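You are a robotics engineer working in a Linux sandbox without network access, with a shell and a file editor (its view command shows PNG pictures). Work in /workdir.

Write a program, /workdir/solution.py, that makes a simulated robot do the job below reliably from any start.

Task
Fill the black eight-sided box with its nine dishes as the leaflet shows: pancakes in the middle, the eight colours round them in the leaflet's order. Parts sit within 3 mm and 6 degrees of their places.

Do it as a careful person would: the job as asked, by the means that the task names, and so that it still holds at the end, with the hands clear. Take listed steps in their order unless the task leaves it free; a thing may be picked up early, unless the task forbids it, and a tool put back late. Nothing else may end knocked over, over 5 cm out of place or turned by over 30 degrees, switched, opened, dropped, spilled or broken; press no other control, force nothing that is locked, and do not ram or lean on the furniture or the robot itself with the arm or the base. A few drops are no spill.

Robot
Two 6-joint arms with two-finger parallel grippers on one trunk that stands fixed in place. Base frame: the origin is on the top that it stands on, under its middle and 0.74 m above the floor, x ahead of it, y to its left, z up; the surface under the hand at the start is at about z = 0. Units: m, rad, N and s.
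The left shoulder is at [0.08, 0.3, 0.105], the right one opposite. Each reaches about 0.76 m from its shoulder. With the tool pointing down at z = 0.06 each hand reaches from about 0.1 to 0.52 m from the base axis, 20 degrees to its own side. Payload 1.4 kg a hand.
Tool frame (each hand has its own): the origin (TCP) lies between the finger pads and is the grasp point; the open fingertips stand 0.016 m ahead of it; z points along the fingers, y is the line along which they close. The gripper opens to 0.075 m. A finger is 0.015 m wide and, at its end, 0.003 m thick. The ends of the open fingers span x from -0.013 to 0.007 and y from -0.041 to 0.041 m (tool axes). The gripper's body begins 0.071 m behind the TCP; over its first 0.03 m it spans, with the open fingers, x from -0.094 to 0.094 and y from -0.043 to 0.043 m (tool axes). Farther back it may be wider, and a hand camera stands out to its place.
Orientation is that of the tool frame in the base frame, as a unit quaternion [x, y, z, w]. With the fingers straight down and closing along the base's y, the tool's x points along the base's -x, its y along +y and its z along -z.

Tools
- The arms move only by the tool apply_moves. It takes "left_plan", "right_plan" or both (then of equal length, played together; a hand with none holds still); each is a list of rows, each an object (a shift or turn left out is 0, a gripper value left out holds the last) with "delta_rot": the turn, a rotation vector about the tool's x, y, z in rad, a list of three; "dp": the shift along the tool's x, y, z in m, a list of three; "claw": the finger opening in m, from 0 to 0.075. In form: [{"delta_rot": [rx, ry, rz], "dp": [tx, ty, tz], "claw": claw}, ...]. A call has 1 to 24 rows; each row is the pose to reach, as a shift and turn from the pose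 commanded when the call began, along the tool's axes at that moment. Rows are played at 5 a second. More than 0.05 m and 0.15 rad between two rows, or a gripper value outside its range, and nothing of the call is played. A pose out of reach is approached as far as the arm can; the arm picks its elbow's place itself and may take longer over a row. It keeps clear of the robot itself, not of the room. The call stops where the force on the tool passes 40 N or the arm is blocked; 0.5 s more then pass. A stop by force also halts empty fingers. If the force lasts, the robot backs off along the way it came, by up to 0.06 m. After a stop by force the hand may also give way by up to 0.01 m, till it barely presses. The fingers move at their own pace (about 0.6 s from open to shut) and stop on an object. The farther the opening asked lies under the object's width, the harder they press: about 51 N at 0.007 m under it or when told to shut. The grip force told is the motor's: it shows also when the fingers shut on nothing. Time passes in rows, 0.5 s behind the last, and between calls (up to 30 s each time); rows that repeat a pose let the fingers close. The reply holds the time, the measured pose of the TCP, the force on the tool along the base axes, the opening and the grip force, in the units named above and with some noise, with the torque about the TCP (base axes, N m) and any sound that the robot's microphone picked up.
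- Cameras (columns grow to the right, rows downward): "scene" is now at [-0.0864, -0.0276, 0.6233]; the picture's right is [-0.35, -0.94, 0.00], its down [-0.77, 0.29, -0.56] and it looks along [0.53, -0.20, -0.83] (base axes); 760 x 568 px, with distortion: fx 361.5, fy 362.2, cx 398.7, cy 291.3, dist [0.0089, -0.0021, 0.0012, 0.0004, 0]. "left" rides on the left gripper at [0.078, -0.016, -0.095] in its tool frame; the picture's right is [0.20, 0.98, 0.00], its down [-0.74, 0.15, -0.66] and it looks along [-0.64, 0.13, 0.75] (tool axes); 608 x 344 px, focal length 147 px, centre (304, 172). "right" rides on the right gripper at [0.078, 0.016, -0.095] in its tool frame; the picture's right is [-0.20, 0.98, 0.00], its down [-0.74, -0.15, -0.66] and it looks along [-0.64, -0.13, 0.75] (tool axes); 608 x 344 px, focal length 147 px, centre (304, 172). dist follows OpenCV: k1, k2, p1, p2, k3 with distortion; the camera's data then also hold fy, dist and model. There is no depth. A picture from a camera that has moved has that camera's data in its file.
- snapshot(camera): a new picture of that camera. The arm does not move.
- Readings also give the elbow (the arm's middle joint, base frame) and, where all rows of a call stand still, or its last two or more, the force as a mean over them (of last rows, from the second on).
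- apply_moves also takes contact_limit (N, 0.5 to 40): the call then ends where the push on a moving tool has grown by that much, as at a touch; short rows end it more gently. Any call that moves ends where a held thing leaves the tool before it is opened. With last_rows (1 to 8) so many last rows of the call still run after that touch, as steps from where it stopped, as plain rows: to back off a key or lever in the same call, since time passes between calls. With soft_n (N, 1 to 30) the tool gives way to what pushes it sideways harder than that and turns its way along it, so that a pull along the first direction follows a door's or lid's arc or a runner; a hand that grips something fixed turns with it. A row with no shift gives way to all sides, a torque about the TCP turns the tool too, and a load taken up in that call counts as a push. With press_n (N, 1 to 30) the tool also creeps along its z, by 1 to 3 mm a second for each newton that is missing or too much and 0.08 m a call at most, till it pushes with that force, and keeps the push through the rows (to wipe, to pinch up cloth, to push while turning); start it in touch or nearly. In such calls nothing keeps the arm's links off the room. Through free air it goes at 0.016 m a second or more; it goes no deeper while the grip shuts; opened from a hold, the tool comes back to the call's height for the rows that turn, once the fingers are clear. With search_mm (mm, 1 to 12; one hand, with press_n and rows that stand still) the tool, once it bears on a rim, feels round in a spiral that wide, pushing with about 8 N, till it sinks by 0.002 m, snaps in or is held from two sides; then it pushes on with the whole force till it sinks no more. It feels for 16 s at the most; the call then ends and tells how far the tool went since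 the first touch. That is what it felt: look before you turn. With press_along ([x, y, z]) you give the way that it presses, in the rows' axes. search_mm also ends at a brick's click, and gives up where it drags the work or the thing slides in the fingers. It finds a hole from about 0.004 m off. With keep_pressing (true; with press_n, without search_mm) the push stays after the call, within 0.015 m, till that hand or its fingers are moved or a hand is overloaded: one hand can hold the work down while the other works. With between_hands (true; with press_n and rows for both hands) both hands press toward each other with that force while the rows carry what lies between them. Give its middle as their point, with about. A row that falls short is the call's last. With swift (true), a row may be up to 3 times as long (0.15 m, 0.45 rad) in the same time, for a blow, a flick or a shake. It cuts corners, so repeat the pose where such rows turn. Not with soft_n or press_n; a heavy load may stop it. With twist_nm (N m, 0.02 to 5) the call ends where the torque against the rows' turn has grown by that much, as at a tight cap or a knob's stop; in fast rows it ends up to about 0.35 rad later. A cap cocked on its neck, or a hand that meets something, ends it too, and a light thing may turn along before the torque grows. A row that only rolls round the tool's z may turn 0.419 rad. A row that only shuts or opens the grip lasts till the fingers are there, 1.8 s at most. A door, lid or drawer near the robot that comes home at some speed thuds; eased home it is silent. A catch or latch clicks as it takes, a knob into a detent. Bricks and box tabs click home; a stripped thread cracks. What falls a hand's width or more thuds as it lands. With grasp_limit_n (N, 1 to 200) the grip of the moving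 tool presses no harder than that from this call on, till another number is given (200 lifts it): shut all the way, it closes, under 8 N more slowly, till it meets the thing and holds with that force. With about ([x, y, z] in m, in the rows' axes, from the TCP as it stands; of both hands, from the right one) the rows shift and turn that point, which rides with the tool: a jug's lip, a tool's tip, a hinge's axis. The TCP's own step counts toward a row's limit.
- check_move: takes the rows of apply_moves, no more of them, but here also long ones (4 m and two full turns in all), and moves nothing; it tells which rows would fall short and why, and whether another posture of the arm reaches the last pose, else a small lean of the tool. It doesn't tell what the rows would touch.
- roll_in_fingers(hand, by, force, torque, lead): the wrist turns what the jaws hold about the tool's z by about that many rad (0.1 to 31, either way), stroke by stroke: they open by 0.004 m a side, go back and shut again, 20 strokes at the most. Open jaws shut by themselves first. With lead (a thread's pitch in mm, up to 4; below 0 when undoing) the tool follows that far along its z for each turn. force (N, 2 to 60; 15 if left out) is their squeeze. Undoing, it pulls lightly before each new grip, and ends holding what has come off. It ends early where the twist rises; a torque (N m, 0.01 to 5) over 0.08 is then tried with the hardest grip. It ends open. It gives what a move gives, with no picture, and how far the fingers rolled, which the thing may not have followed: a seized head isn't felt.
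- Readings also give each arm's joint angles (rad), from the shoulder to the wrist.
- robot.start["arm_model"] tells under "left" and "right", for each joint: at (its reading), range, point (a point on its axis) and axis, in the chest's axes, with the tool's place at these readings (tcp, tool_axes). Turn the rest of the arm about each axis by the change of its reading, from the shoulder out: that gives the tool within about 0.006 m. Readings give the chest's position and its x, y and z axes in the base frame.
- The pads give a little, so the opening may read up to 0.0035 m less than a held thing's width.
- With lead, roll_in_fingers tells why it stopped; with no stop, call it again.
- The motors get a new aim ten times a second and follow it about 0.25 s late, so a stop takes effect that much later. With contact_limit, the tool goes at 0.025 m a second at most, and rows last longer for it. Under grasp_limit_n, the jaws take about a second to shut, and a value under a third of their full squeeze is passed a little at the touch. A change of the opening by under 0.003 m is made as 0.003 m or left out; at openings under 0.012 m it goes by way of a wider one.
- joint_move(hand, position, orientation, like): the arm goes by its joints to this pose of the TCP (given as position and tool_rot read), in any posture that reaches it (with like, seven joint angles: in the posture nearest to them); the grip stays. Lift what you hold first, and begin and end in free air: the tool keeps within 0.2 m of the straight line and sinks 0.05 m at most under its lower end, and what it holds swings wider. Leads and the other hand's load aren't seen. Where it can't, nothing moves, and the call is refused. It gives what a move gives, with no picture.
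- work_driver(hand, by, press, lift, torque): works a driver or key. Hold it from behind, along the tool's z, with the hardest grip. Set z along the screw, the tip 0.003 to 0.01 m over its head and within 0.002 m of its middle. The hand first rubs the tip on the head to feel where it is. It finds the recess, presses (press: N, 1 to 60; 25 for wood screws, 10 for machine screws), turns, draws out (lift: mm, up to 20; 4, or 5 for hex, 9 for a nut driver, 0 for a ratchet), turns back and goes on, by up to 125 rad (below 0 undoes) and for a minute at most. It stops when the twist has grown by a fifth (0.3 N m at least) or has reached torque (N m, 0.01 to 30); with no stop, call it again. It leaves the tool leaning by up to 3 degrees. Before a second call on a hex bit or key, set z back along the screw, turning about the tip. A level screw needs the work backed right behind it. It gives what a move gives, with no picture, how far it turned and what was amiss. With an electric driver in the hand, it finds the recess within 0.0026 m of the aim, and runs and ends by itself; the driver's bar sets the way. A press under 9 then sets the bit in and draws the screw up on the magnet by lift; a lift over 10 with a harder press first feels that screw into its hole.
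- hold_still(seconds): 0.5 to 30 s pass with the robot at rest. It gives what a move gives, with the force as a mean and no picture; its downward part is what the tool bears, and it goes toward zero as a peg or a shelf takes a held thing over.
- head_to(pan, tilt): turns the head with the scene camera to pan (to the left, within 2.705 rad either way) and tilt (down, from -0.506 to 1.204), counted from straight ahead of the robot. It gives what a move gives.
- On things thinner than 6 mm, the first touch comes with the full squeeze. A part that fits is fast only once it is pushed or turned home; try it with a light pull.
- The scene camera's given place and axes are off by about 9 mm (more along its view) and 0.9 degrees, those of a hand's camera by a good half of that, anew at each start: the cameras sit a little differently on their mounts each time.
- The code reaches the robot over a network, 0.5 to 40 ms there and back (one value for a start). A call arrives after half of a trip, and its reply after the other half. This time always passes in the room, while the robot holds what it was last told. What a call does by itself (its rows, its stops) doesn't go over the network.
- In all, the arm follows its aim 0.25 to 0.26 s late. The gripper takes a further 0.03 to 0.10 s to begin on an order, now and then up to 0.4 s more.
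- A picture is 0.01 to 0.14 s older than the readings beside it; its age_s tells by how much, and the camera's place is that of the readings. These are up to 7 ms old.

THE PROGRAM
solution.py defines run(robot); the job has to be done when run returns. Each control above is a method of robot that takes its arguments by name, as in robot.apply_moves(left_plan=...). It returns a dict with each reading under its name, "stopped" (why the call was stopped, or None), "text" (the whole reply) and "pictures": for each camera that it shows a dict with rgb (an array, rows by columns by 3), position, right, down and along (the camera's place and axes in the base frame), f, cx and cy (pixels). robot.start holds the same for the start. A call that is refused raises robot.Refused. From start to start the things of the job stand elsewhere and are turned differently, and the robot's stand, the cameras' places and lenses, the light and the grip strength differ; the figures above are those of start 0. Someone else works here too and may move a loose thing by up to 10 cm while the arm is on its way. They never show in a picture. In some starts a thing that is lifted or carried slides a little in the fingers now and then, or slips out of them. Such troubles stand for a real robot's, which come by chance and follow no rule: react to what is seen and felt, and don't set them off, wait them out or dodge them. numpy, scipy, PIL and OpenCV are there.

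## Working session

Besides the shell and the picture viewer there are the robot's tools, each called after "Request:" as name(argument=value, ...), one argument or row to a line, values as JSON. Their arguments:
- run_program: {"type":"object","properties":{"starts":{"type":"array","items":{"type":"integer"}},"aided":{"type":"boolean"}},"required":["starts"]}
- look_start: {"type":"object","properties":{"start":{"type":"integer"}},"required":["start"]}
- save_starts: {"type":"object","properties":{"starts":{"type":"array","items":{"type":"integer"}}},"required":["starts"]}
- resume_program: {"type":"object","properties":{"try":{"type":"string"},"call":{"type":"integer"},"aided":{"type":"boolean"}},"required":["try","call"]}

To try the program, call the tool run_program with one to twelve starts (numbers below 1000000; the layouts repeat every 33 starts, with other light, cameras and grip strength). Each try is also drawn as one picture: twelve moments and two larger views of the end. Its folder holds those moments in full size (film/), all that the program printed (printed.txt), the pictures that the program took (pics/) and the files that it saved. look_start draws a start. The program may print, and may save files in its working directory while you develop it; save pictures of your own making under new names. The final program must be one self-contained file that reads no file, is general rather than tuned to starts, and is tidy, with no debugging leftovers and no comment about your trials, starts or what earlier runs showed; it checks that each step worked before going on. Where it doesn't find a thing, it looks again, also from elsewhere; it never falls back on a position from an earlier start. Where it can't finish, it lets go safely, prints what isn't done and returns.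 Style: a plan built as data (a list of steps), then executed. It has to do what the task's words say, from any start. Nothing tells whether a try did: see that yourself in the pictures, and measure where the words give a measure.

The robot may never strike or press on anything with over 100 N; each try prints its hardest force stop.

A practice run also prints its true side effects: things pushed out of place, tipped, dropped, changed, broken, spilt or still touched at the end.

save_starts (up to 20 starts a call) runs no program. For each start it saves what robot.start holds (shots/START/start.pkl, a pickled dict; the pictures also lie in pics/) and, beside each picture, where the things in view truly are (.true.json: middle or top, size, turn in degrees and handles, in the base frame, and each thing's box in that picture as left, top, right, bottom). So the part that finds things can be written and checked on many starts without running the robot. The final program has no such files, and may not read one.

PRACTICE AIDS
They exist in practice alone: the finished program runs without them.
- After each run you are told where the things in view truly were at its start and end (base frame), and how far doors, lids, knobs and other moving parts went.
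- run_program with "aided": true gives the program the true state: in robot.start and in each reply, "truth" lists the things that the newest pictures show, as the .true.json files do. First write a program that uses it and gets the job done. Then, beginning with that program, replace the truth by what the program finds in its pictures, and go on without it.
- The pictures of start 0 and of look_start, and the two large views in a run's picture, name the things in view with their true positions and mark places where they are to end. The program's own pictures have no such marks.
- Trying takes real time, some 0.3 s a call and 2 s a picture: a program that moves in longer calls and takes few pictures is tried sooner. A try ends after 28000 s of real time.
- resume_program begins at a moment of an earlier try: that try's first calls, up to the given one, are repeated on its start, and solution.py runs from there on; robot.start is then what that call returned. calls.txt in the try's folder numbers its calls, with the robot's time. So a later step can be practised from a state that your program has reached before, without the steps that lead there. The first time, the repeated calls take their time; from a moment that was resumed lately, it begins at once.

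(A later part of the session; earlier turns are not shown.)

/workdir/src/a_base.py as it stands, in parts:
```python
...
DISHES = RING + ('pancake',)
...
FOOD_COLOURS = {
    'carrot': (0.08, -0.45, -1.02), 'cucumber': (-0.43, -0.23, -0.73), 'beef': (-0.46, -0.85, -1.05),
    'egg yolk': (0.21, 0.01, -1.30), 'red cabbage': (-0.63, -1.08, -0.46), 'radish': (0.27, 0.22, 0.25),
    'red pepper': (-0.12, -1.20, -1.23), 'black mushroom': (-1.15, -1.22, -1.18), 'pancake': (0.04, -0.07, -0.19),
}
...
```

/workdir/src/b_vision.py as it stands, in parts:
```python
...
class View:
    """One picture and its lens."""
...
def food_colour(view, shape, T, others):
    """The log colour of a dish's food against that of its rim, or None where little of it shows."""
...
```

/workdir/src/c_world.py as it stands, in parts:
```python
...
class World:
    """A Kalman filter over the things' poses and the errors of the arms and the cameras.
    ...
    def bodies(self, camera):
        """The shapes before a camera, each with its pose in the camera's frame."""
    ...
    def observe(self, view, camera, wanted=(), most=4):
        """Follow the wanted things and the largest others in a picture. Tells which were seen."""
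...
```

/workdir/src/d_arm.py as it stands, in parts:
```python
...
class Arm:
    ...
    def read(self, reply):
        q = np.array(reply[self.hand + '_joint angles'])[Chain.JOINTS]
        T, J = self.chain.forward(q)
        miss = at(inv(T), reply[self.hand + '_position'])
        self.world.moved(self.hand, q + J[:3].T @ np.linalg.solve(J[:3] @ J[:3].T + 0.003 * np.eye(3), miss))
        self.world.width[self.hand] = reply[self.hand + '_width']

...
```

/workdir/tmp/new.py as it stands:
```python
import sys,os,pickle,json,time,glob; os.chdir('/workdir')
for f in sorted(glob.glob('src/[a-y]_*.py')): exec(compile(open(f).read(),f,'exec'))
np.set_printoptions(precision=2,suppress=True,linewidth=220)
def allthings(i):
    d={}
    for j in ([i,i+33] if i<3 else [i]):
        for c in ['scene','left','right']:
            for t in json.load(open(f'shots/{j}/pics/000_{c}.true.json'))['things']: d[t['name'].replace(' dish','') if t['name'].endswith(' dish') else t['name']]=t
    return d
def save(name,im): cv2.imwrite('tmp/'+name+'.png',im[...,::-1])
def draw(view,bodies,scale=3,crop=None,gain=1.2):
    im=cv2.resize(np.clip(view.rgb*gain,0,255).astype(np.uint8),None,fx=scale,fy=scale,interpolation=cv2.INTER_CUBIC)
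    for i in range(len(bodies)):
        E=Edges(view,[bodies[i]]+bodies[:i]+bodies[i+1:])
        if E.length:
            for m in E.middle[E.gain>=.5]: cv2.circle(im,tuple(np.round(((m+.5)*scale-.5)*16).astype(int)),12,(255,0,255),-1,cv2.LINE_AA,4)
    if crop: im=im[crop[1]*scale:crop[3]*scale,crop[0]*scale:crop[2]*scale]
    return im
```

```bash
cd /workdir; cat runs/006_start0/notes.txt; cat > tmp/meas.py <<'EOF'
import sys,pickle,numpy as np
np.set_printoptions(precision=2,suppress=True,linewidth=200)
L=pickle.load(open(sys.argv[1]+'/log.pkl','rb'));a,b=int(sys.argv[2]),int(sys.argv[3])
for e in L:
    if e[0]=='measure' and a<=e[1]<=b: print(e[1],e[2],'%-14s'%e[3],'q %.2f chi %5.1f len %3d'%(e[4],e[5],e[8]),e[6]*1e3,e[7]*1e3)
EOF
python3 tmp/meas.py runs/006_start0 0 45
```

```text
[1 0s] search scene still lost ['beef', 'red cabbage', 'red pepper']
[9 31s]   no fit right carrot 0.00 0
[11 36s] CAL right offsets [ 1.18  3.4   3.81 10.49 -6.41  2.66] base [-3.33 -1.46 -1.12 -1.43 -9.46 -0.38] mount [-0.29 -1.83 -4.39 -0.72  5.91  3.44]
[12 36s] search right still lost ['beef', 'red cabbage']
[13 36s] search scene still lost ['beef', 'red cabbage']
[15 50s] search right still lost []
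[15 50s] PICK red pepper right lean 0 at [ 322.38 -524.97    4.91] to cell
[19 63s]   steer 0.8/3.4 [ 0.32 -0.69  0.01 -0.1  -0.11  0.13] calls 2
[21 64s]   steer 0.9/1.2 [ 0.13 -0.79 -0.36 -0.1  -0.1   0.16] calls 2
[22 66s]   grip 0.04 0.054
[32 81s]   steer 0.7/1.0 [-0.52  0.06  0.33  0.23 -0.13 -0.23] calls 6
[39 86s]   steer 0.6/1.0 [ 0.37 -0.33  0.33 -0.    0.04  0.16] calls 7
[41 88s]   steer 0.6/1.5 [ 0.48 -0.38 -0.   -0.09 -0.04  0.15] calls 2
[43 90s]   steer 0.4/1.0 [ 0.12  0.24  0.13 -0.01  0.07  0.17] calls 2
[44 92s]   grip 0.065 0.0652
[46 95s] RELEASED red pepper box [0.59 0.07 0.48] True
[46 95s] PICK red cabbage right lean 0 at [ 198.54 -430.19    4.72] to cell
[50 103s]   steer 1.4/3.4 [ 0.96  0.83 -0.51 -0.04 -0.03  0.23] calls 2
[55 106s]   steer 0.5/1.2 [-0.44 -0.24 -0.12  0.06 -0.04  0.14] calls 5
[56 108s]   grip 0.04 0.054
[62 120s]   no fit right cucumber 0.00 0
[62 120s]   steer 0.7/1.0 [-0.46  0.17 -0.24 -0.02  0.13 -0.37] calls 2
[64 123s]   no fit right cucumber 0.00 0
[64 123s]   steer 0.9/1.0 [-0.49 -0.38  0.55 -0.03  0.13 -0.19] calls 2
[66 125s]   no fit right cucumber 0.00 0
[66 125s]   steer 0.3/1.5 [-0.17  0.09  0.06  0.1   0.04 -0.14] calls 2
[68 126s]   no fit right cucumber 0.00 0
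[75 131s]   no fit right cucumber 0.00 0
[82 136s]   no fit right cucumber 0.00 0
[89 141s]   no fit right cucumber 0.00 0
[96 146s]   no fit right cucumber 0.00 0
[96 146s]   steer 1.5/1.0 [-1.2  -0.35 -0.13  0.83  0.01 -0.02] calls 30
[97 148s]   grip 0.065 0.0652
[99 150s]   no fit right cucumber 0.00 0
[99 150s] RELEASED red cabbage box [1.22 0.01 0.1 ] True
[99 150s] PICK beef right lean 0 at [ 185.03 -533.29    4.8 ] to cell
[104 161s]   steer 0.9/3.4 [-0.48 -0.69 -0.08 -0.04 -0.    0.35] calls 2
[106 163s]   steer 0.7/1.2 [-0.44  0.5   0.21 -0.1   0.01  0.25] calls 2
[107 165s]   grip 0.04 0.0544
[117 177s]   steer 0.9/1.0 [ 0.05 -0.85 -0.16 -0.28 -0.23  0.  ] calls 7
[119 179s]   steer 0.2/1.0 [-0.11 -0.14 -0.04 -0.02 -0.07  0.03] calls 2
[121 181s]   steer 1.2/1.5 [ 0.16 -0.95  0.78 -0.11 -0.12  0.01] calls 2
[126 184s]   steer 0.8/1.0 [-0.51 -0.43  0.32 -0.16  0.26  0.07] calls 5
[127 186s]   grip 0.065 0.0652
[129 189s] RELEASED beef box [0.34 0.1  0.58] True
[129 189s] PICK carrot right lean 0 at [ 326.88 -416.73    4.71] to cell
[131 193s] TROUBLE the carrot is not where it was
[131 193s] Traceback (most recent call last):
  File "solution.py", line 1341, in run
    plain_run(Spy(robot))
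    ~~~~~~~~~^^^^^^^^^^^^
  File "solution.py", line 1250, in run
    getattr(job, step)(names)
    ~~~~~~~~~~~~~~~~~~^^^^^^^
  File "solution.py", line 1239, in fill
    self.advance(waiting)
    ~~~~~~~~~~~~^^^^^^^^^
  File "solution.py", line 1220, in advance
    self.pick(name, hop)
    ~~~~~~~~~^^^^^^^^^^^
  File "solution.py", line 1289, in outer
    out = inner(self, *a, **kw)
  File "solution.py", line 1156, in pick
    raise Trouble(f'the {name} is not where it was')
<run_path>.Trouble: the carrot is not where it was

1 scene box            q 0.79 chi   1.7 len 285 [  0.09  -0.03  -3.38  -1.38 -15.31   0.05] [0.64 0.28 0.91 4.45 5.08 4.28]
1 scene right tray     q 0.91 chi   0.5 len 221 [ -0.98   0.24  -0.98  11.79 -23.58  11.01] [11.99  9.37 15.42 26.95 36.06 20.93]
1 scene left tray      q 0.83 chi   7.2 len 547 [  0.02   0.01  -0.44  -1.66 -20.48  -0.09] [0.36 0.19 0.67 6.8  3.74 2.55]
1 scene black mushroom q 0.96 chi   2.3 len 234 [-0.36  0.73 -3.24 11.09  2.79 -0.41] [ 0.6   0.98  2.03 11.08 10.55  5.05]
1 scene carrot         q 0.95 chi   1.3 len 160 [ 2.22  2.74 -5.09  8.47 -6.14 -2.11] [ 2.94  3.47  4.47 15.13 17.26 11.52]
1 scene egg yolk       q 0.94 chi   1.9 len 212 [ 0.08 -0.74 -3.74 -0.88  3.91 -0.9 ] [ 0.6   2.21  3.19 16.36 18.14  7.63]
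1 scene cucumber       q 0.93 chi   4.8 len 223 [ -0.92  -0.44  -5.68 -11.19  10.45   1.88] [ 1.24  1.03  2.49 30.59 11.87  8.56]
1 scene radish         q 0.92 chi   1.4 len 199 [ 0.72  0.08 -2.52  0.72  7.91  0.14] [ 2.11  0.42  3.33 11.59 15.36  8.24]
1 scene pancake        q 0.85 chi   3.3 len 169 [ 3.21 -0.25 -6.29  1.66 -3.38  1.09] [ 3.87  0.68  4.4  14.21 17.27 16.24]
4 right right          q 0.80 chi   2.0 len 365 [-3.73 -1.37  1.8   6.85  2.74 -1.42] [0.21 0.19 0.32 2.86 4.34 4.04]
4 right box            q 0.88 chi   0.4 len 462 [ 11.21  -0.57  -1.48   5.41 -11.45  -1.51] [0.16 0.16 0.19 3.89 3.68 2.59]
4 right radish         q 0.96 chi   1.5 len 328 [-0.13  0.33 -0.8   1.88  8.78  4.61] [0.26 0.56 0.47 5.09 7.54 5.3 ]
4 right carrot         q 0.95 chi   0.5 len 405 [ 0.2  -0.16  0.38 -0.04 -3.02  1.13] [0.61 0.37 0.52 4.37 4.52 4.39]
4 right egg yolk       q 0.92 chi   0.6 len 337 [0.23 0.04 0.02 3.46 1.34 0.24] [1.11 0.35 0.71 4.98 4.46 4.64]
4 right pancake        q 0.90 chi   4.8 len 203 [ 1.4   1.   -0.84  0.75  1.74 12.6 ] [ 0.74  0.94  0.68  5.93  6.32 10.73]
4 right left tray      q 0.89 chi  17.0 len 501 [ 4.48  3.11 -2.68  6.69 14.47  7.89] [1.95 2.01 2.16 9.67 4.29 4.  ]
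6 right right          q 0.65 chi   4.2 len 353 [-0.47  0.13  0.55  1.67  3.04  8.09] [0.28 0.18 0.45 3.11 4.65 4.41]
6 right box            q 0.85 chi   1.2 len 429 [ 2.97  1.03 -0.17  6.89 -1.41  0.65] [0.16 0.16 0.2  3.66 3.65 2.71]
6 right radish         q 0.93 chi   2.8 len 155 [-0.07 -1.18  1.7   8.74 13.62  3.75] [ 0.61  2.09  1.47 12.67 19.28 12.97]
6 right cucumber       q 0.85 chi   1.7 len  85 [ 0.13  1.33  0.77 16.35 -0.39  4.43] [ 5.85 18.09 13.52 43.29 34.7  35.01]
6 right black mushroom q 0.75 chi   0.6 len  98 [-0.88 -0.83 -0.77 -0.16 -8.08  6.06] [11.64  3.42  5.8  33.77 37.36 31.34]
6 right egg yolk       q 0.84 chi   1.2 len 118 [ 1.16 -0.49 -1.13 -5.94  9.06 -7.21] [ 5.27  1.17  2.89 19.09 14.82 16.18]
6 right left tray      q 0.93 chi   4.7 len 219 [ 1.34  1.36 -0.6   8.21 -3.63 -6.89] [ 1.03  1.33  1.1   5.65 15.11 13.41]
9 right right          q 0.78 chi   0.8 len 336 [-0.07  0.09 -0.13 -0.2  -5.91 -0.25] [0.36 0.18 0.64 3.05 7.31 3.71]
9 right box            q 0.85 chi   2.3 len 401 [ 1.65 -1.17 -0.31 -5.86 -3.51 -8.32] [0.17 0.17 0.2  4.55 4.28 2.58]
9 right right tray     q 0.86 chi   2.3 len 354 [ 0.34 -0.89 -0.72 -1.36 -2.7  -3.79] [0.38 0.51 0.46 3.28 5.66 5.06]
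11 right right          q 0.81 chi   4.9 len 354 [-0.23 -0.18  0.79  0.69  1.68 -2.64] [0.22 0.19 0.34 2.96 4.42 4.2 ]
11 right box            q 0.86 chi   0.8 len 458 [-0.28  0.33 -0.33  1.76  2.01  4.56] [0.16 0.16 0.2  3.48 3.46 2.69]
11 right radish         q 0.95 chi   0.5 len 303 [-0.4  -0.3   0.14  0.18  0.17  1.52] [0.26 0.69 0.55 5.48 7.35 5.8 ]
11 right carrot         q 0.95 chi   0.9 len 346 [ 0.27  0.12  0.17  0.45 -4.82 -0.7 ] [0.63 0.46 0.56 4.81 5.12 4.93]
11 right cucumber       q 0.92 chi   2.5 len 461 [ 0.25 -0.27 -0.46 -2.14  5.25 -3.81] [0.29 0.57 0.47 3.86 5.19 4.19]
11 right egg yolk       q 0.92 chi   1.1 len 316 [ 0.73 -0.32 -0.35  2.04 -2.42  2.97] [1.32 0.46 0.81 5.11 4.7  5.37]
11 right pancake        q 0.85 chi   2.8 len 189 [ 0.31  0.06 -0.12 -3.99  6.19  3.68] [ 0.93  1.15  0.77  7.43  7.1  13.09]
12 right box            q 0.85 chi   1.0 len 458 [ 0.01  0.1  -0.16  1.73  0.93  0.06] [0.16 0.16 0.2  3.53 3.5  2.72]
12 right radish         q 0.94 chi   0.3 len 302 [-0.04 -0.3   0.26 -0.34  0.92 -0.21] [0.26 0.7  0.55 5.59 7.36 5.76]
12 right carrot         q 0.95 chi   0.5 len 346 [ 0.24  0.12 -0.31 -0.72 -3.33 -0.79] [0.63 0.46 0.56 4.81 5.2  4.94]
12 right cucumber       q 0.92 chi   1.3 len 461 [-0.01 -0.03 -0.02 -1.38  4.76 -4.36] [0.3  0.58 0.48 3.85 5.14 4.08]
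12 right red pepper     q 0.91 chi   0.7 len 345 [-0.03  0.01  0.14  6.09  0.14 -0.45] [1.3  0.7  0.78 6.14 4.7  7.33]
13 scene box            q 0.76 chi   2.6 len 221 [-1.09  0.28  1.56  0.03  8.84 -2.76] [0.8  0.34 1.02 5.12 8.   4.9 ]
13 scene cucumber       q 0.92 chi   5.3 len 224 [-2.82 -0.79 -5.61 -8.88  9.68  3.02] [ 1.41  1.08  2.73 31.6  13.46  8.77]
13 scene black mushroom q 0.96 chi   1.5 len 234 [-0.5   1.23 -2.17 12.24  3.12  0.53] [ 0.6   1.    2.05 11.26 10.58  5.06]
13 scene radish         q 0.91 chi   1.1 len 199 [ 0.94  0.33 -1.58  0.37  2.   -3.57] [ 2.09  0.42  3.29 11.7  15.04  8.33]
15 right carrot         q 0.94 chi   2.8 len 271 [ 1.05 -2.49  0.22  6.93 -8.83 -7.57] [ 0.45  0.44  0.5   9.01 15.13  6.36]
15 right red pepper     q 0.96 chi   2.1 len 211 [-0.6  -0.24  0.39  5.95 14.11 -0.61] [ 0.86  0.74  0.99 11.1   9.12  6.14]
15 right right tray     q 0.88 chi  11.3 len 475 [-0.42  1.54  0.57 -3.43  6.6  -3.34] [0.35 0.21 0.25 3.54 4.36 2.8 ]
15 right red cabbage    q 0.96 chi   3.6 len 462 [ -0.08  -0.31  -0.67 -12.99  13.84   0.51] [ 0.26  0.82  0.42 26.23  6.71  3.27]
15 right beef           q 0.95 chi   0.7 len 332 [-0.03 -0.    0.12  6.57  0.51  0.52] [0.32 0.48 0.49 6.54 8.03 4.52]
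17 right red pepper     q 0.96 chi   1.8 len 322 [ -0.78  -0.5   -0.19 -13.52   6.39  -0.06] [ 0.45  0.4   0.46  8.28 13.91  4.62]
17 right carrot         q 0.95 chi   2.5 len 364 [-0.04  0.37 -0.8   2.41  5.64 -1.96] [0.44 0.35 0.48 6.27 5.52 3.45]
17 right right tray     q 0.92 chi   2.3 len 418 [ 0.37 -0.1   0.08  1.88  8.5   0.07] [0.44 0.32 0.32 5.42 4.59 2.95]
19 right red pepper     q 0.95 chi   2.4 len 373 [ 0.74 -0.42  0.44 -6.54 -2.64  0.37] [0.32 0.33 0.33 6.1  9.47 4.08]
19 right carrot         q 0.95 chi   2.6 len 437 [-0.5   0.37 -0.61  0.84  4.57 -1.  ] [0.35 0.28 0.33 4.44 4.04 3.04]
19 right right tray     q 0.93 chi   5.5 len 443 [ 0.63 -0.26  0.47  2.24  8.23  2.87] [0.44 0.31 0.25 4.27 3.64 2.84]
21 right red pepper     q 0.94 chi   1.5 len 398 [-0.31  0.03 -0.18 -5.06 -1.78 -0.05] [0.28 0.3  0.28 5.41 8.12 3.88]
21 right carrot         q 0.93 chi   1.7 len 476 [-0.38  0.37 -0.46  2.68  2.05 -1.17] [0.32 0.25 0.28 3.75 3.54 2.95]
21 right right tray     q 0.93 chi   3.8 len 449 [ 0.18 -0.42  0.27  4.54  3.58  2.89] [0.48 0.32 0.25 4.03 3.76 3.04]
26 right box            q 0.88 chi   1.8 len 444 [-1.36  0.55  0.22 -1.1   5.99  2.82] [0.16 0.19 0.25 3.25 2.9  2.61]
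26 right red pepper     q 0.83 chi   0.3 len 368 [-0.41 -0.19 -0.4  -9.8  12.42 -6.5 ] [ 0.35  0.33  0.34  6.   10.16  4.99]
26 right pancake        q 0.92 chi   8.6 len 394 [  0.94   0.68  -0.55   5.61 -12.07   5.09] [0.35 0.34 0.31 3.63 3.8  5.84]
26 right red cabbage    q 0.93 chi   2.7 len 373 [ 0.55 -0.13 -0.23 -4.17 -6.24  0.69] [0.34 0.76 0.42 3.6  3.93 3.85]
28 right box            q 0.88 chi   4.1 len 473 [ 0.65 -0.5  -0.32 -0.    1.52 -3.58] [0.16 0.17 0.22 2.95 2.72 2.55]
28 right red pepper     q 0.86 chi   0.6 len 369 [-0.26 -0.17 -0.08 -5.81 10.19 -4.2 ] [ 0.38  0.34  0.35  6.39 10.83  5.42]
28 right pancake        q 0.91 chi   4.3 len 431 [ 1.08  0.1   0.08  1.69 -3.2   2.51] [0.33 0.32 0.27 3.28 3.45 5.53]
28 right carrot         q 0.94 chi   1.8 len 224 [ 0.88  0.45 -0.7  -1.73  3.8  -0.63] [1.56 0.71 0.77 6.24 5.64 7.97]
32 right box            q 0.89 chi   0.4 len 478 [ 0.11 -0.11  0.2  -0.05  1.03 -0.71] [0.16 0.17 0.22 2.93 2.69 2.52]
32 right red pepper     q 0.86 chi   0.1 len 369 [-0.06 -0.04 -0.04 -0.99  0.52 -1.45] [0.33 0.32 0.31 6.12 9.44 4.68]
32 right pancake        q 0.92 chi   2.7 len 422 [ 0.73  0.33 -0.06  3.2  -3.89  1.37] [0.34 0.33 0.28 3.38 3.42 5.6 ]
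32 right carrot         q 0.94 chi   1.2 len 230 [ 0.95  0.39 -0.51 -2.36  1.96 -2.3 ] [1.49 0.68 0.74 5.96 5.53 7.58]
34 right box            q 0.85 chi   0.7 len 520 [-0.25 -0.24 -0.17 -1.02  0.57  1.39] [0.15 0.17 0.2  2.75 2.55 2.45]
34 right red pepper     q 0.87 chi   0.5 len 372 [-0.25 -0.17 -0.06 -3.95  5.82 -4.58] [ 0.38  0.35  0.34  6.57 10.96  5.23]
34 right pancake        q 0.89 chi   2.7 len 479 [ 0.59  0.44  0.01  3.63  0.68 -0.01] [0.32 0.31 0.25 3.05 3.33 5.22]
34 right carrot         q 0.95 chi   1.4 len 241 [ 1.36  0.61 -0.48  1.34 -1.29 -4.39] [1.44 0.67 0.66 5.23 4.86 7.02]
39 right box            q 0.85 chi   0.4 len 512 [-0.02 -0.17  0.27  0.08  0.52  1.54] [0.15 0.17 0.2  2.74 2.56 2.46]
39 right red pepper     q 0.86 chi   0.1 len 369 [-0.06 -0.05  0.   -0.88  2.39 -0.09] [ 0.38  0.34  0.34  6.4  10.8   5.24]
39 right pancake        q 0.92 chi   2.5 len 464 [ 0.74  0.23  0.17  2.96 -2.36 -3.11] [0.32 0.31 0.25 3.14 3.34 5.24]
39 right carrot         q 0.95 chi   2.1 len 243 [ 1.65  0.68 -0.57 -2.68 -1.72 -4.89] [1.43 0.67 0.66 5.14 4.79 6.87]
41 right box            q 0.85 chi   0.5 len 548 [-0.08  0.15 -0.28 -0.17  0.33  0.3 ] [0.15 0.16 0.19 2.6  2.47 2.42]
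41 right red pepper     q 0.86 chi   0.2 len 369 [ 0.06 -0.1  -0.03 -2.64 -1.03  0.66] [ 0.38  0.35  0.35  6.41 10.97  5.26]
41 right pancake        q 0.89 chi   1.1 len 508 [ 0.35  0.18 -0.28 -0.5  -0.18 -2.9 ] [0.31 0.3  0.23 2.96 3.1  5.13]
41 right carrot         q 0.94 chi   2.0 len 251 [ 1.68  0.85 -0.78 -1.7  -0.97 -3.25] [1.38 0.63 0.59 4.84 4.49 7.14]
43 right box            q 0.86 chi   0.7 len 575 [-0.16  0.04  0.16 -0.37  0.44  2.01] [0.15 0.16 0.18 2.49 2.41 2.38]
43 right red pepper     q 0.87 chi   2.7 len 375 [-0.06 -0.65 -0.46 -8.97 -0.71 -2.21] [ 0.37  0.39  0.37  6.87 10.66  5.38]
43 right pancake        q 0.89 chi   0.7 len 494 [ 0.32  0.07 -0.16 -1.46 -1.45 -2.08] [0.31 0.3  0.22 3.02 3.03 5.61]
43 right carrot         q 0.95 chi   1.9 len 259 [ 1.56  0.73 -0.73 -1.64 -0.68 -4.3 ] [1.33 0.62 0.54 4.55 4.12 6.58]
```

View /workdir/runs/006_start0/film.png

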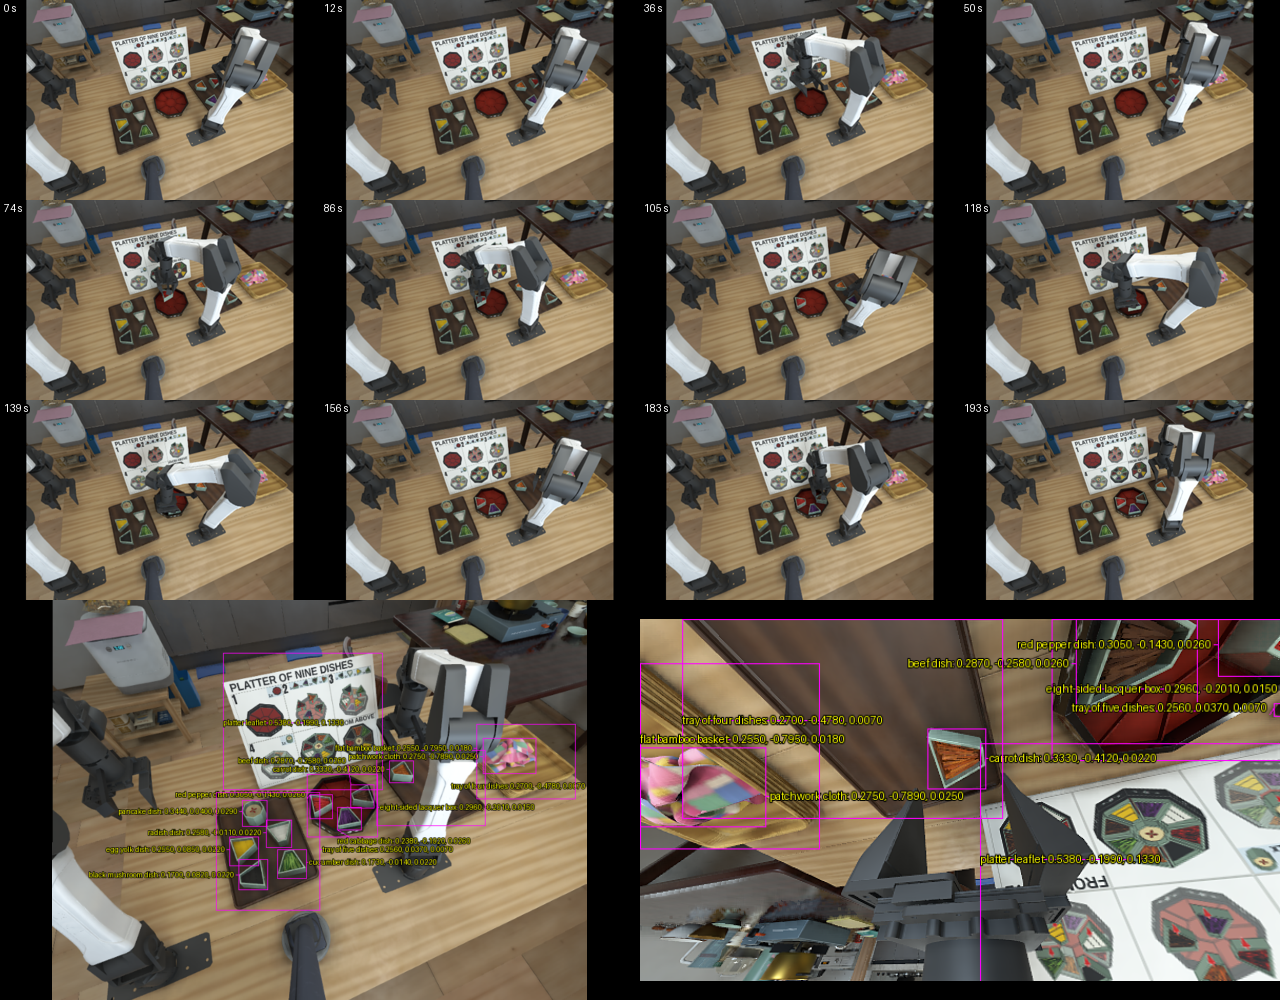

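```bash
cd /workdir; ls runs/006_start0/pics | head -8; cat >> tmp/new.py <<'EOF'
from PIL import Image
def loadlog(run): return pickle.load(open(run+'/log.pkl','rb'))
def picture(run,call,cam):
    p=json.load(open(f'{run}/pics/{call:03d}_{cam}.json'));p=dict(p.get('camera',p)) if isinstance(p.get('camera'),dict) else p
    p['rgb']=np.array(Image.open(f'{run}/pics/{call:03d}_{cam}.png').convert('RGB'));return p
def restore(L,e):
    w=World(L[0][1]);s=e[4]
    w.value=dict(s['value']);w.carrier=dict(s['carrier']);w.lost=set(s['lost']);w.joints=dict(s['joints']);w.width=dict(s['width']);w.cov=s['cov'].astype(float)
    w.cov+=np.eye(len(w.cov))*1e-11
    return w
EOF
cat runs/006_start0/pics/131_right.json; cat > tmp/t20.py <<'EOF'
exec(open('/workdir/tmp/new.py').read())
run=sys.argv[1];L=loadlog(run);cols={}
for e in L:
    if e[0]=='state':
        w=restore(L,e);v=View(picture(run,e[1],e[2]));seen=w.observe(v,e[2],e[3],most=11)
        for n in seen&set(DISHES):
            o=w.bodies(e[2]);sh,T=o.pop(n);c=food_colour(v,sh,T,o.values())
            if c is not None: cols.setdefault(n,[]).append(np.r_[e[1],np.linalg.norm(T[:3,3]),c,np.linalg.norm(c-FOOD_COLOURS[n])])
for n,c in cols.items():
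    c=np.array(c);print(n,FOOD_COLOURS[n],len(c),np.mean(c,0)[2:],np.std(c,0)[2:]);print(c[np.argsort(-c[:,5])[:3]])
EOF
export OMP_NUM_THREADS=1; python3 tmp/t20.py runs/006_start0
```

```text
000_left.json
000_left.png
000_right.json
000_right.png
000_scene.json
000_scene.png
001_scene.json
001_scene.png
{"position": [0.2127, -0.2296, 0.1932], "right": [0.3406, 0.9402, -0.0019], "down": [0.7044, -0.2539, 0.6629], "along": [0.6227, -0.2271, -0.7487], "f": 146.7, "cx": 304.0, "cy": 172.0, "age_s": 0.04}Traceback (most recent call last):
  File "/workdir/tmp/t20.py", line 5, in <module>
    w=restore(L,e);v=View(picture(run,e[1],e[2]));seen=w.observe(v,e[2],e[3],most=11)
                          ~~~~~~~^^^^^^^^^^^^^^^
  File "<string>", line 22, in picture
FileNotFoundError: [Errno 2] No such file or directory: 'runs/006_start0/pics/004_right.json'
```

```bash
cd /workdir; ls runs/006_start0/pics | grep png | tr '\n' ' '; head -20 runs/006_start0/calls.txt | cut -c1-150; tail -3 runs/006_start0/calls.txt | cut -c1-150
```

```text
000_left.png 000_right.png 000_scene.png 001_scene.png 005_right.png 008_right.png 012_right.png 015_right.png 016_right.png 017_scene.png 020_right.png 023_right.png 025_right.png 027_right.png 034_right.png 036_right.png 041_right.png 043_right.png 049_right.png 051_right.png 053_right.png 057_right.png 060_right.png 062_right.png 064_right.png 068_right.png 075_right.png 077_right.png 079_right.png 082_right.png 084_right.png 092_right.png 099_right.png 107_right.png 114_right.png 118_right.png 122_right.png 124_right.png 126_right.png 131_right.png 134_right.png 139_right.png 141_right.png 143_right.png 146_right.png 149_right.png 152_right.png 155_right.png 1 0.2 s snapshot
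2 12.3 s joint_move
3 17.1 s apply_moves
4 17.1 s snapshot
5 23.3 s apply_moves
6 23.3 s snapshot
7 29.7 s apply_moves
8 31.4 s apply_moves
9 31.5 s snapshot
10 35.6 s apply_moves
11 35.6 s snapshot
12 36.6 s snapshot
13 43.2 s snapshot
14 50.4 s apply_moves
15 50.5 s snapshot
16 60.0 s apply_moves
17 60.0 s snapshot
18 62.7 s apply_moves
19 62.7 s snapshot
20 64.3 s apply_moves
129 189.1 s snapshot
130 193.1 s apply_moves
131 193.1 s snapshot
```

```bash
cd /workdir; cat >> tmp/new.py <<'EOF'
def picture(run,call,cam=None):
    calls=[int(l.split()[0]) for l in open(run+'/calls.txt') if 'snapshot' in l]
    files=sorted((f for f in glob.glob(run+'/pics/*.png') if not os.path.basename(f).startswith('000')),key=lambda f:int(os.path.basename(f).split('_')[0]))
    f=files[calls.index(call)]
    p=json.load(open(f[:-4]+'.json'));p['rgb']=np.array(Image.open(f).convert('RGB'));p['file']=f;return p
EOF
export OMP_NUM_THREADS=1; python3 tmp/t20.py runs/006_start0
```

```text
carrot (0.08, -0.45, -1.02) 28 [-0.02 -0.58 -1.13  0.27] [0.08 0.15 0.19 0.18]
[[131.     0.21   0.29   0.03  -0.45   0.77]
 [ 19.     0.2   -0.11  -0.82  -1.46   0.61]
 [ 21.     0.19  -0.09  -0.8   -1.43   0.57]]
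radish (0.27, 0.22, 0.25) 18 [0.15 0.07 0.1  0.24] [0.04 0.06 0.06 0.09]
[[41.    0.19  0.12  0.    0.04  0.34]
 [39.    0.2   0.12  0.01  0.04  0.33]
 [32.    0.21  0.12  0.01  0.04  0.33]]
pancake (0.04, -0.07, -0.19) 12 [-0.09 -0.25 -0.41  0.32] [0.02 0.04 0.05 0.07]
[[43.    0.24 -0.11 -0.31 -0.47  0.4 ]
 [34.    0.25 -0.1  -0.29 -0.47  0.39]
 [41.    0.25 -0.11 -0.29 -0.45  0.37]]
egg yolk (0.21, 0.01, -1.3) 6 [ 0.14 -0.04 -0.75  0.58] [0.05 0.08 0.32 0.3 ]
[[99.    0.41  0.22  0.1  -0.27  1.04]
 [ 6.    0.41  0.15  0.04 -0.48  0.82]
 [12.    0.37  0.09 -0.1  -0.78  0.54]]
black mushroom (-1.15, -1.22, -1.18) 2 [-1.01 -1.08 -1.04  0.37] [0.18 0.22 0.23 0.24]
[[ 6.    0.41 -0.83 -0.86 -0.8   0.61]
 [13.    0.69 -1.19 -1.3  -1.27  0.13]]
cucumber (-0.43, -0.23, -0.73) 4 [-0.58 -0.4  -0.87  0.28] [0.1  0.09 0.12 0.17]
[[12.    0.3  -0.68 -0.48 -1.    0.44]
 [11.    0.3  -0.68 -0.49 -0.98  0.44]
 [13.    0.68 -0.51 -0.33 -0.82  0.15]]
red pepper (-0.12, -1.2, -1.23) 24 [-0.18 -1.31 -1.34  0.24] [0.18 0.11 0.14 0.18]
[[64.    0.22 -0.67 -1.17 -1.21  0.55]
 [62.    0.23 -0.61 -1.31 -1.3   0.51]
 [60.    0.24 -0.56 -1.28 -1.31  0.46]]
red cabbage (-0.63, -1.08, -0.46) 25 [-0.78 -1.3  -0.68  0.35] [0.06 0.1  0.06 0.12]
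[[66.    0.16 -0.86 -1.47 -0.75  0.54]
 [64.    0.16 -0.89 -1.46 -0.74  0.54]
 [68.    0.16 -0.85 -1.4  -0.76  0.49]]
beef (-0.46, -0.85, -1.05) 16 [-0.61 -1.   -1.18  0.25] [0.09 0.08 0.09 0.15]
[[104.     0.17  -0.71  -1.14  -1.32   0.47]
 [ 50.     0.24  -0.77  -1.12  -1.28   0.47]
 [131.     0.23  -0.68  -1.12  -1.32   0.44]]
```

```bash
cd /workdir; cat > tmp/show.py <<'EOF'
exec(open('/workdir/tmp/new.py').read())
run=sys.argv[1];L=loadlog(run);ims=[]
for c in map(int,sys.argv[2:]):
    e=next(e for e in L if e[0]=='state' and e[1]==c)
    w=restore(L,e);v=View(picture(run,c));seen=w.observe(v,e[2],e[3]);print(c,e[3],seen,'blur %.2f'%v.blur)
    sc=3 if len(sys.argv)<=4 else 2
    im=draw(v,list(w.bodies(e[2]).values()),sc,gain=1.1) if e[2]!='scene' else draw(v,list(w.bodies(e[2]).values()),2,gain=1.1)
    if e[2]!='scene': im=im[:sc*260,sc*90:sc*518]
    else: im=cv2.resize(im,(sc*428,sc*260))
    ims.append(im)
if len(ims)<=2: save('a',np.vstack(ims))
else:
    if len(ims)%2: ims.append(ims[0]*0)
    save('a',np.vstack([np.hstack(ims[k:k+2]) for k in range(0,len(ims),2)]))
EOF
export OMP_NUM_THREADS=1; python3 tmp/show.py runs/006_start0 131 64
```

```text
131 ('carrot',) {'beef', 'carrot', 'right tray'} blur 0.82
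64 ('red cabbage', 'box') {'red cabbage', 'box', 'red pepper'} blur 0.86
```

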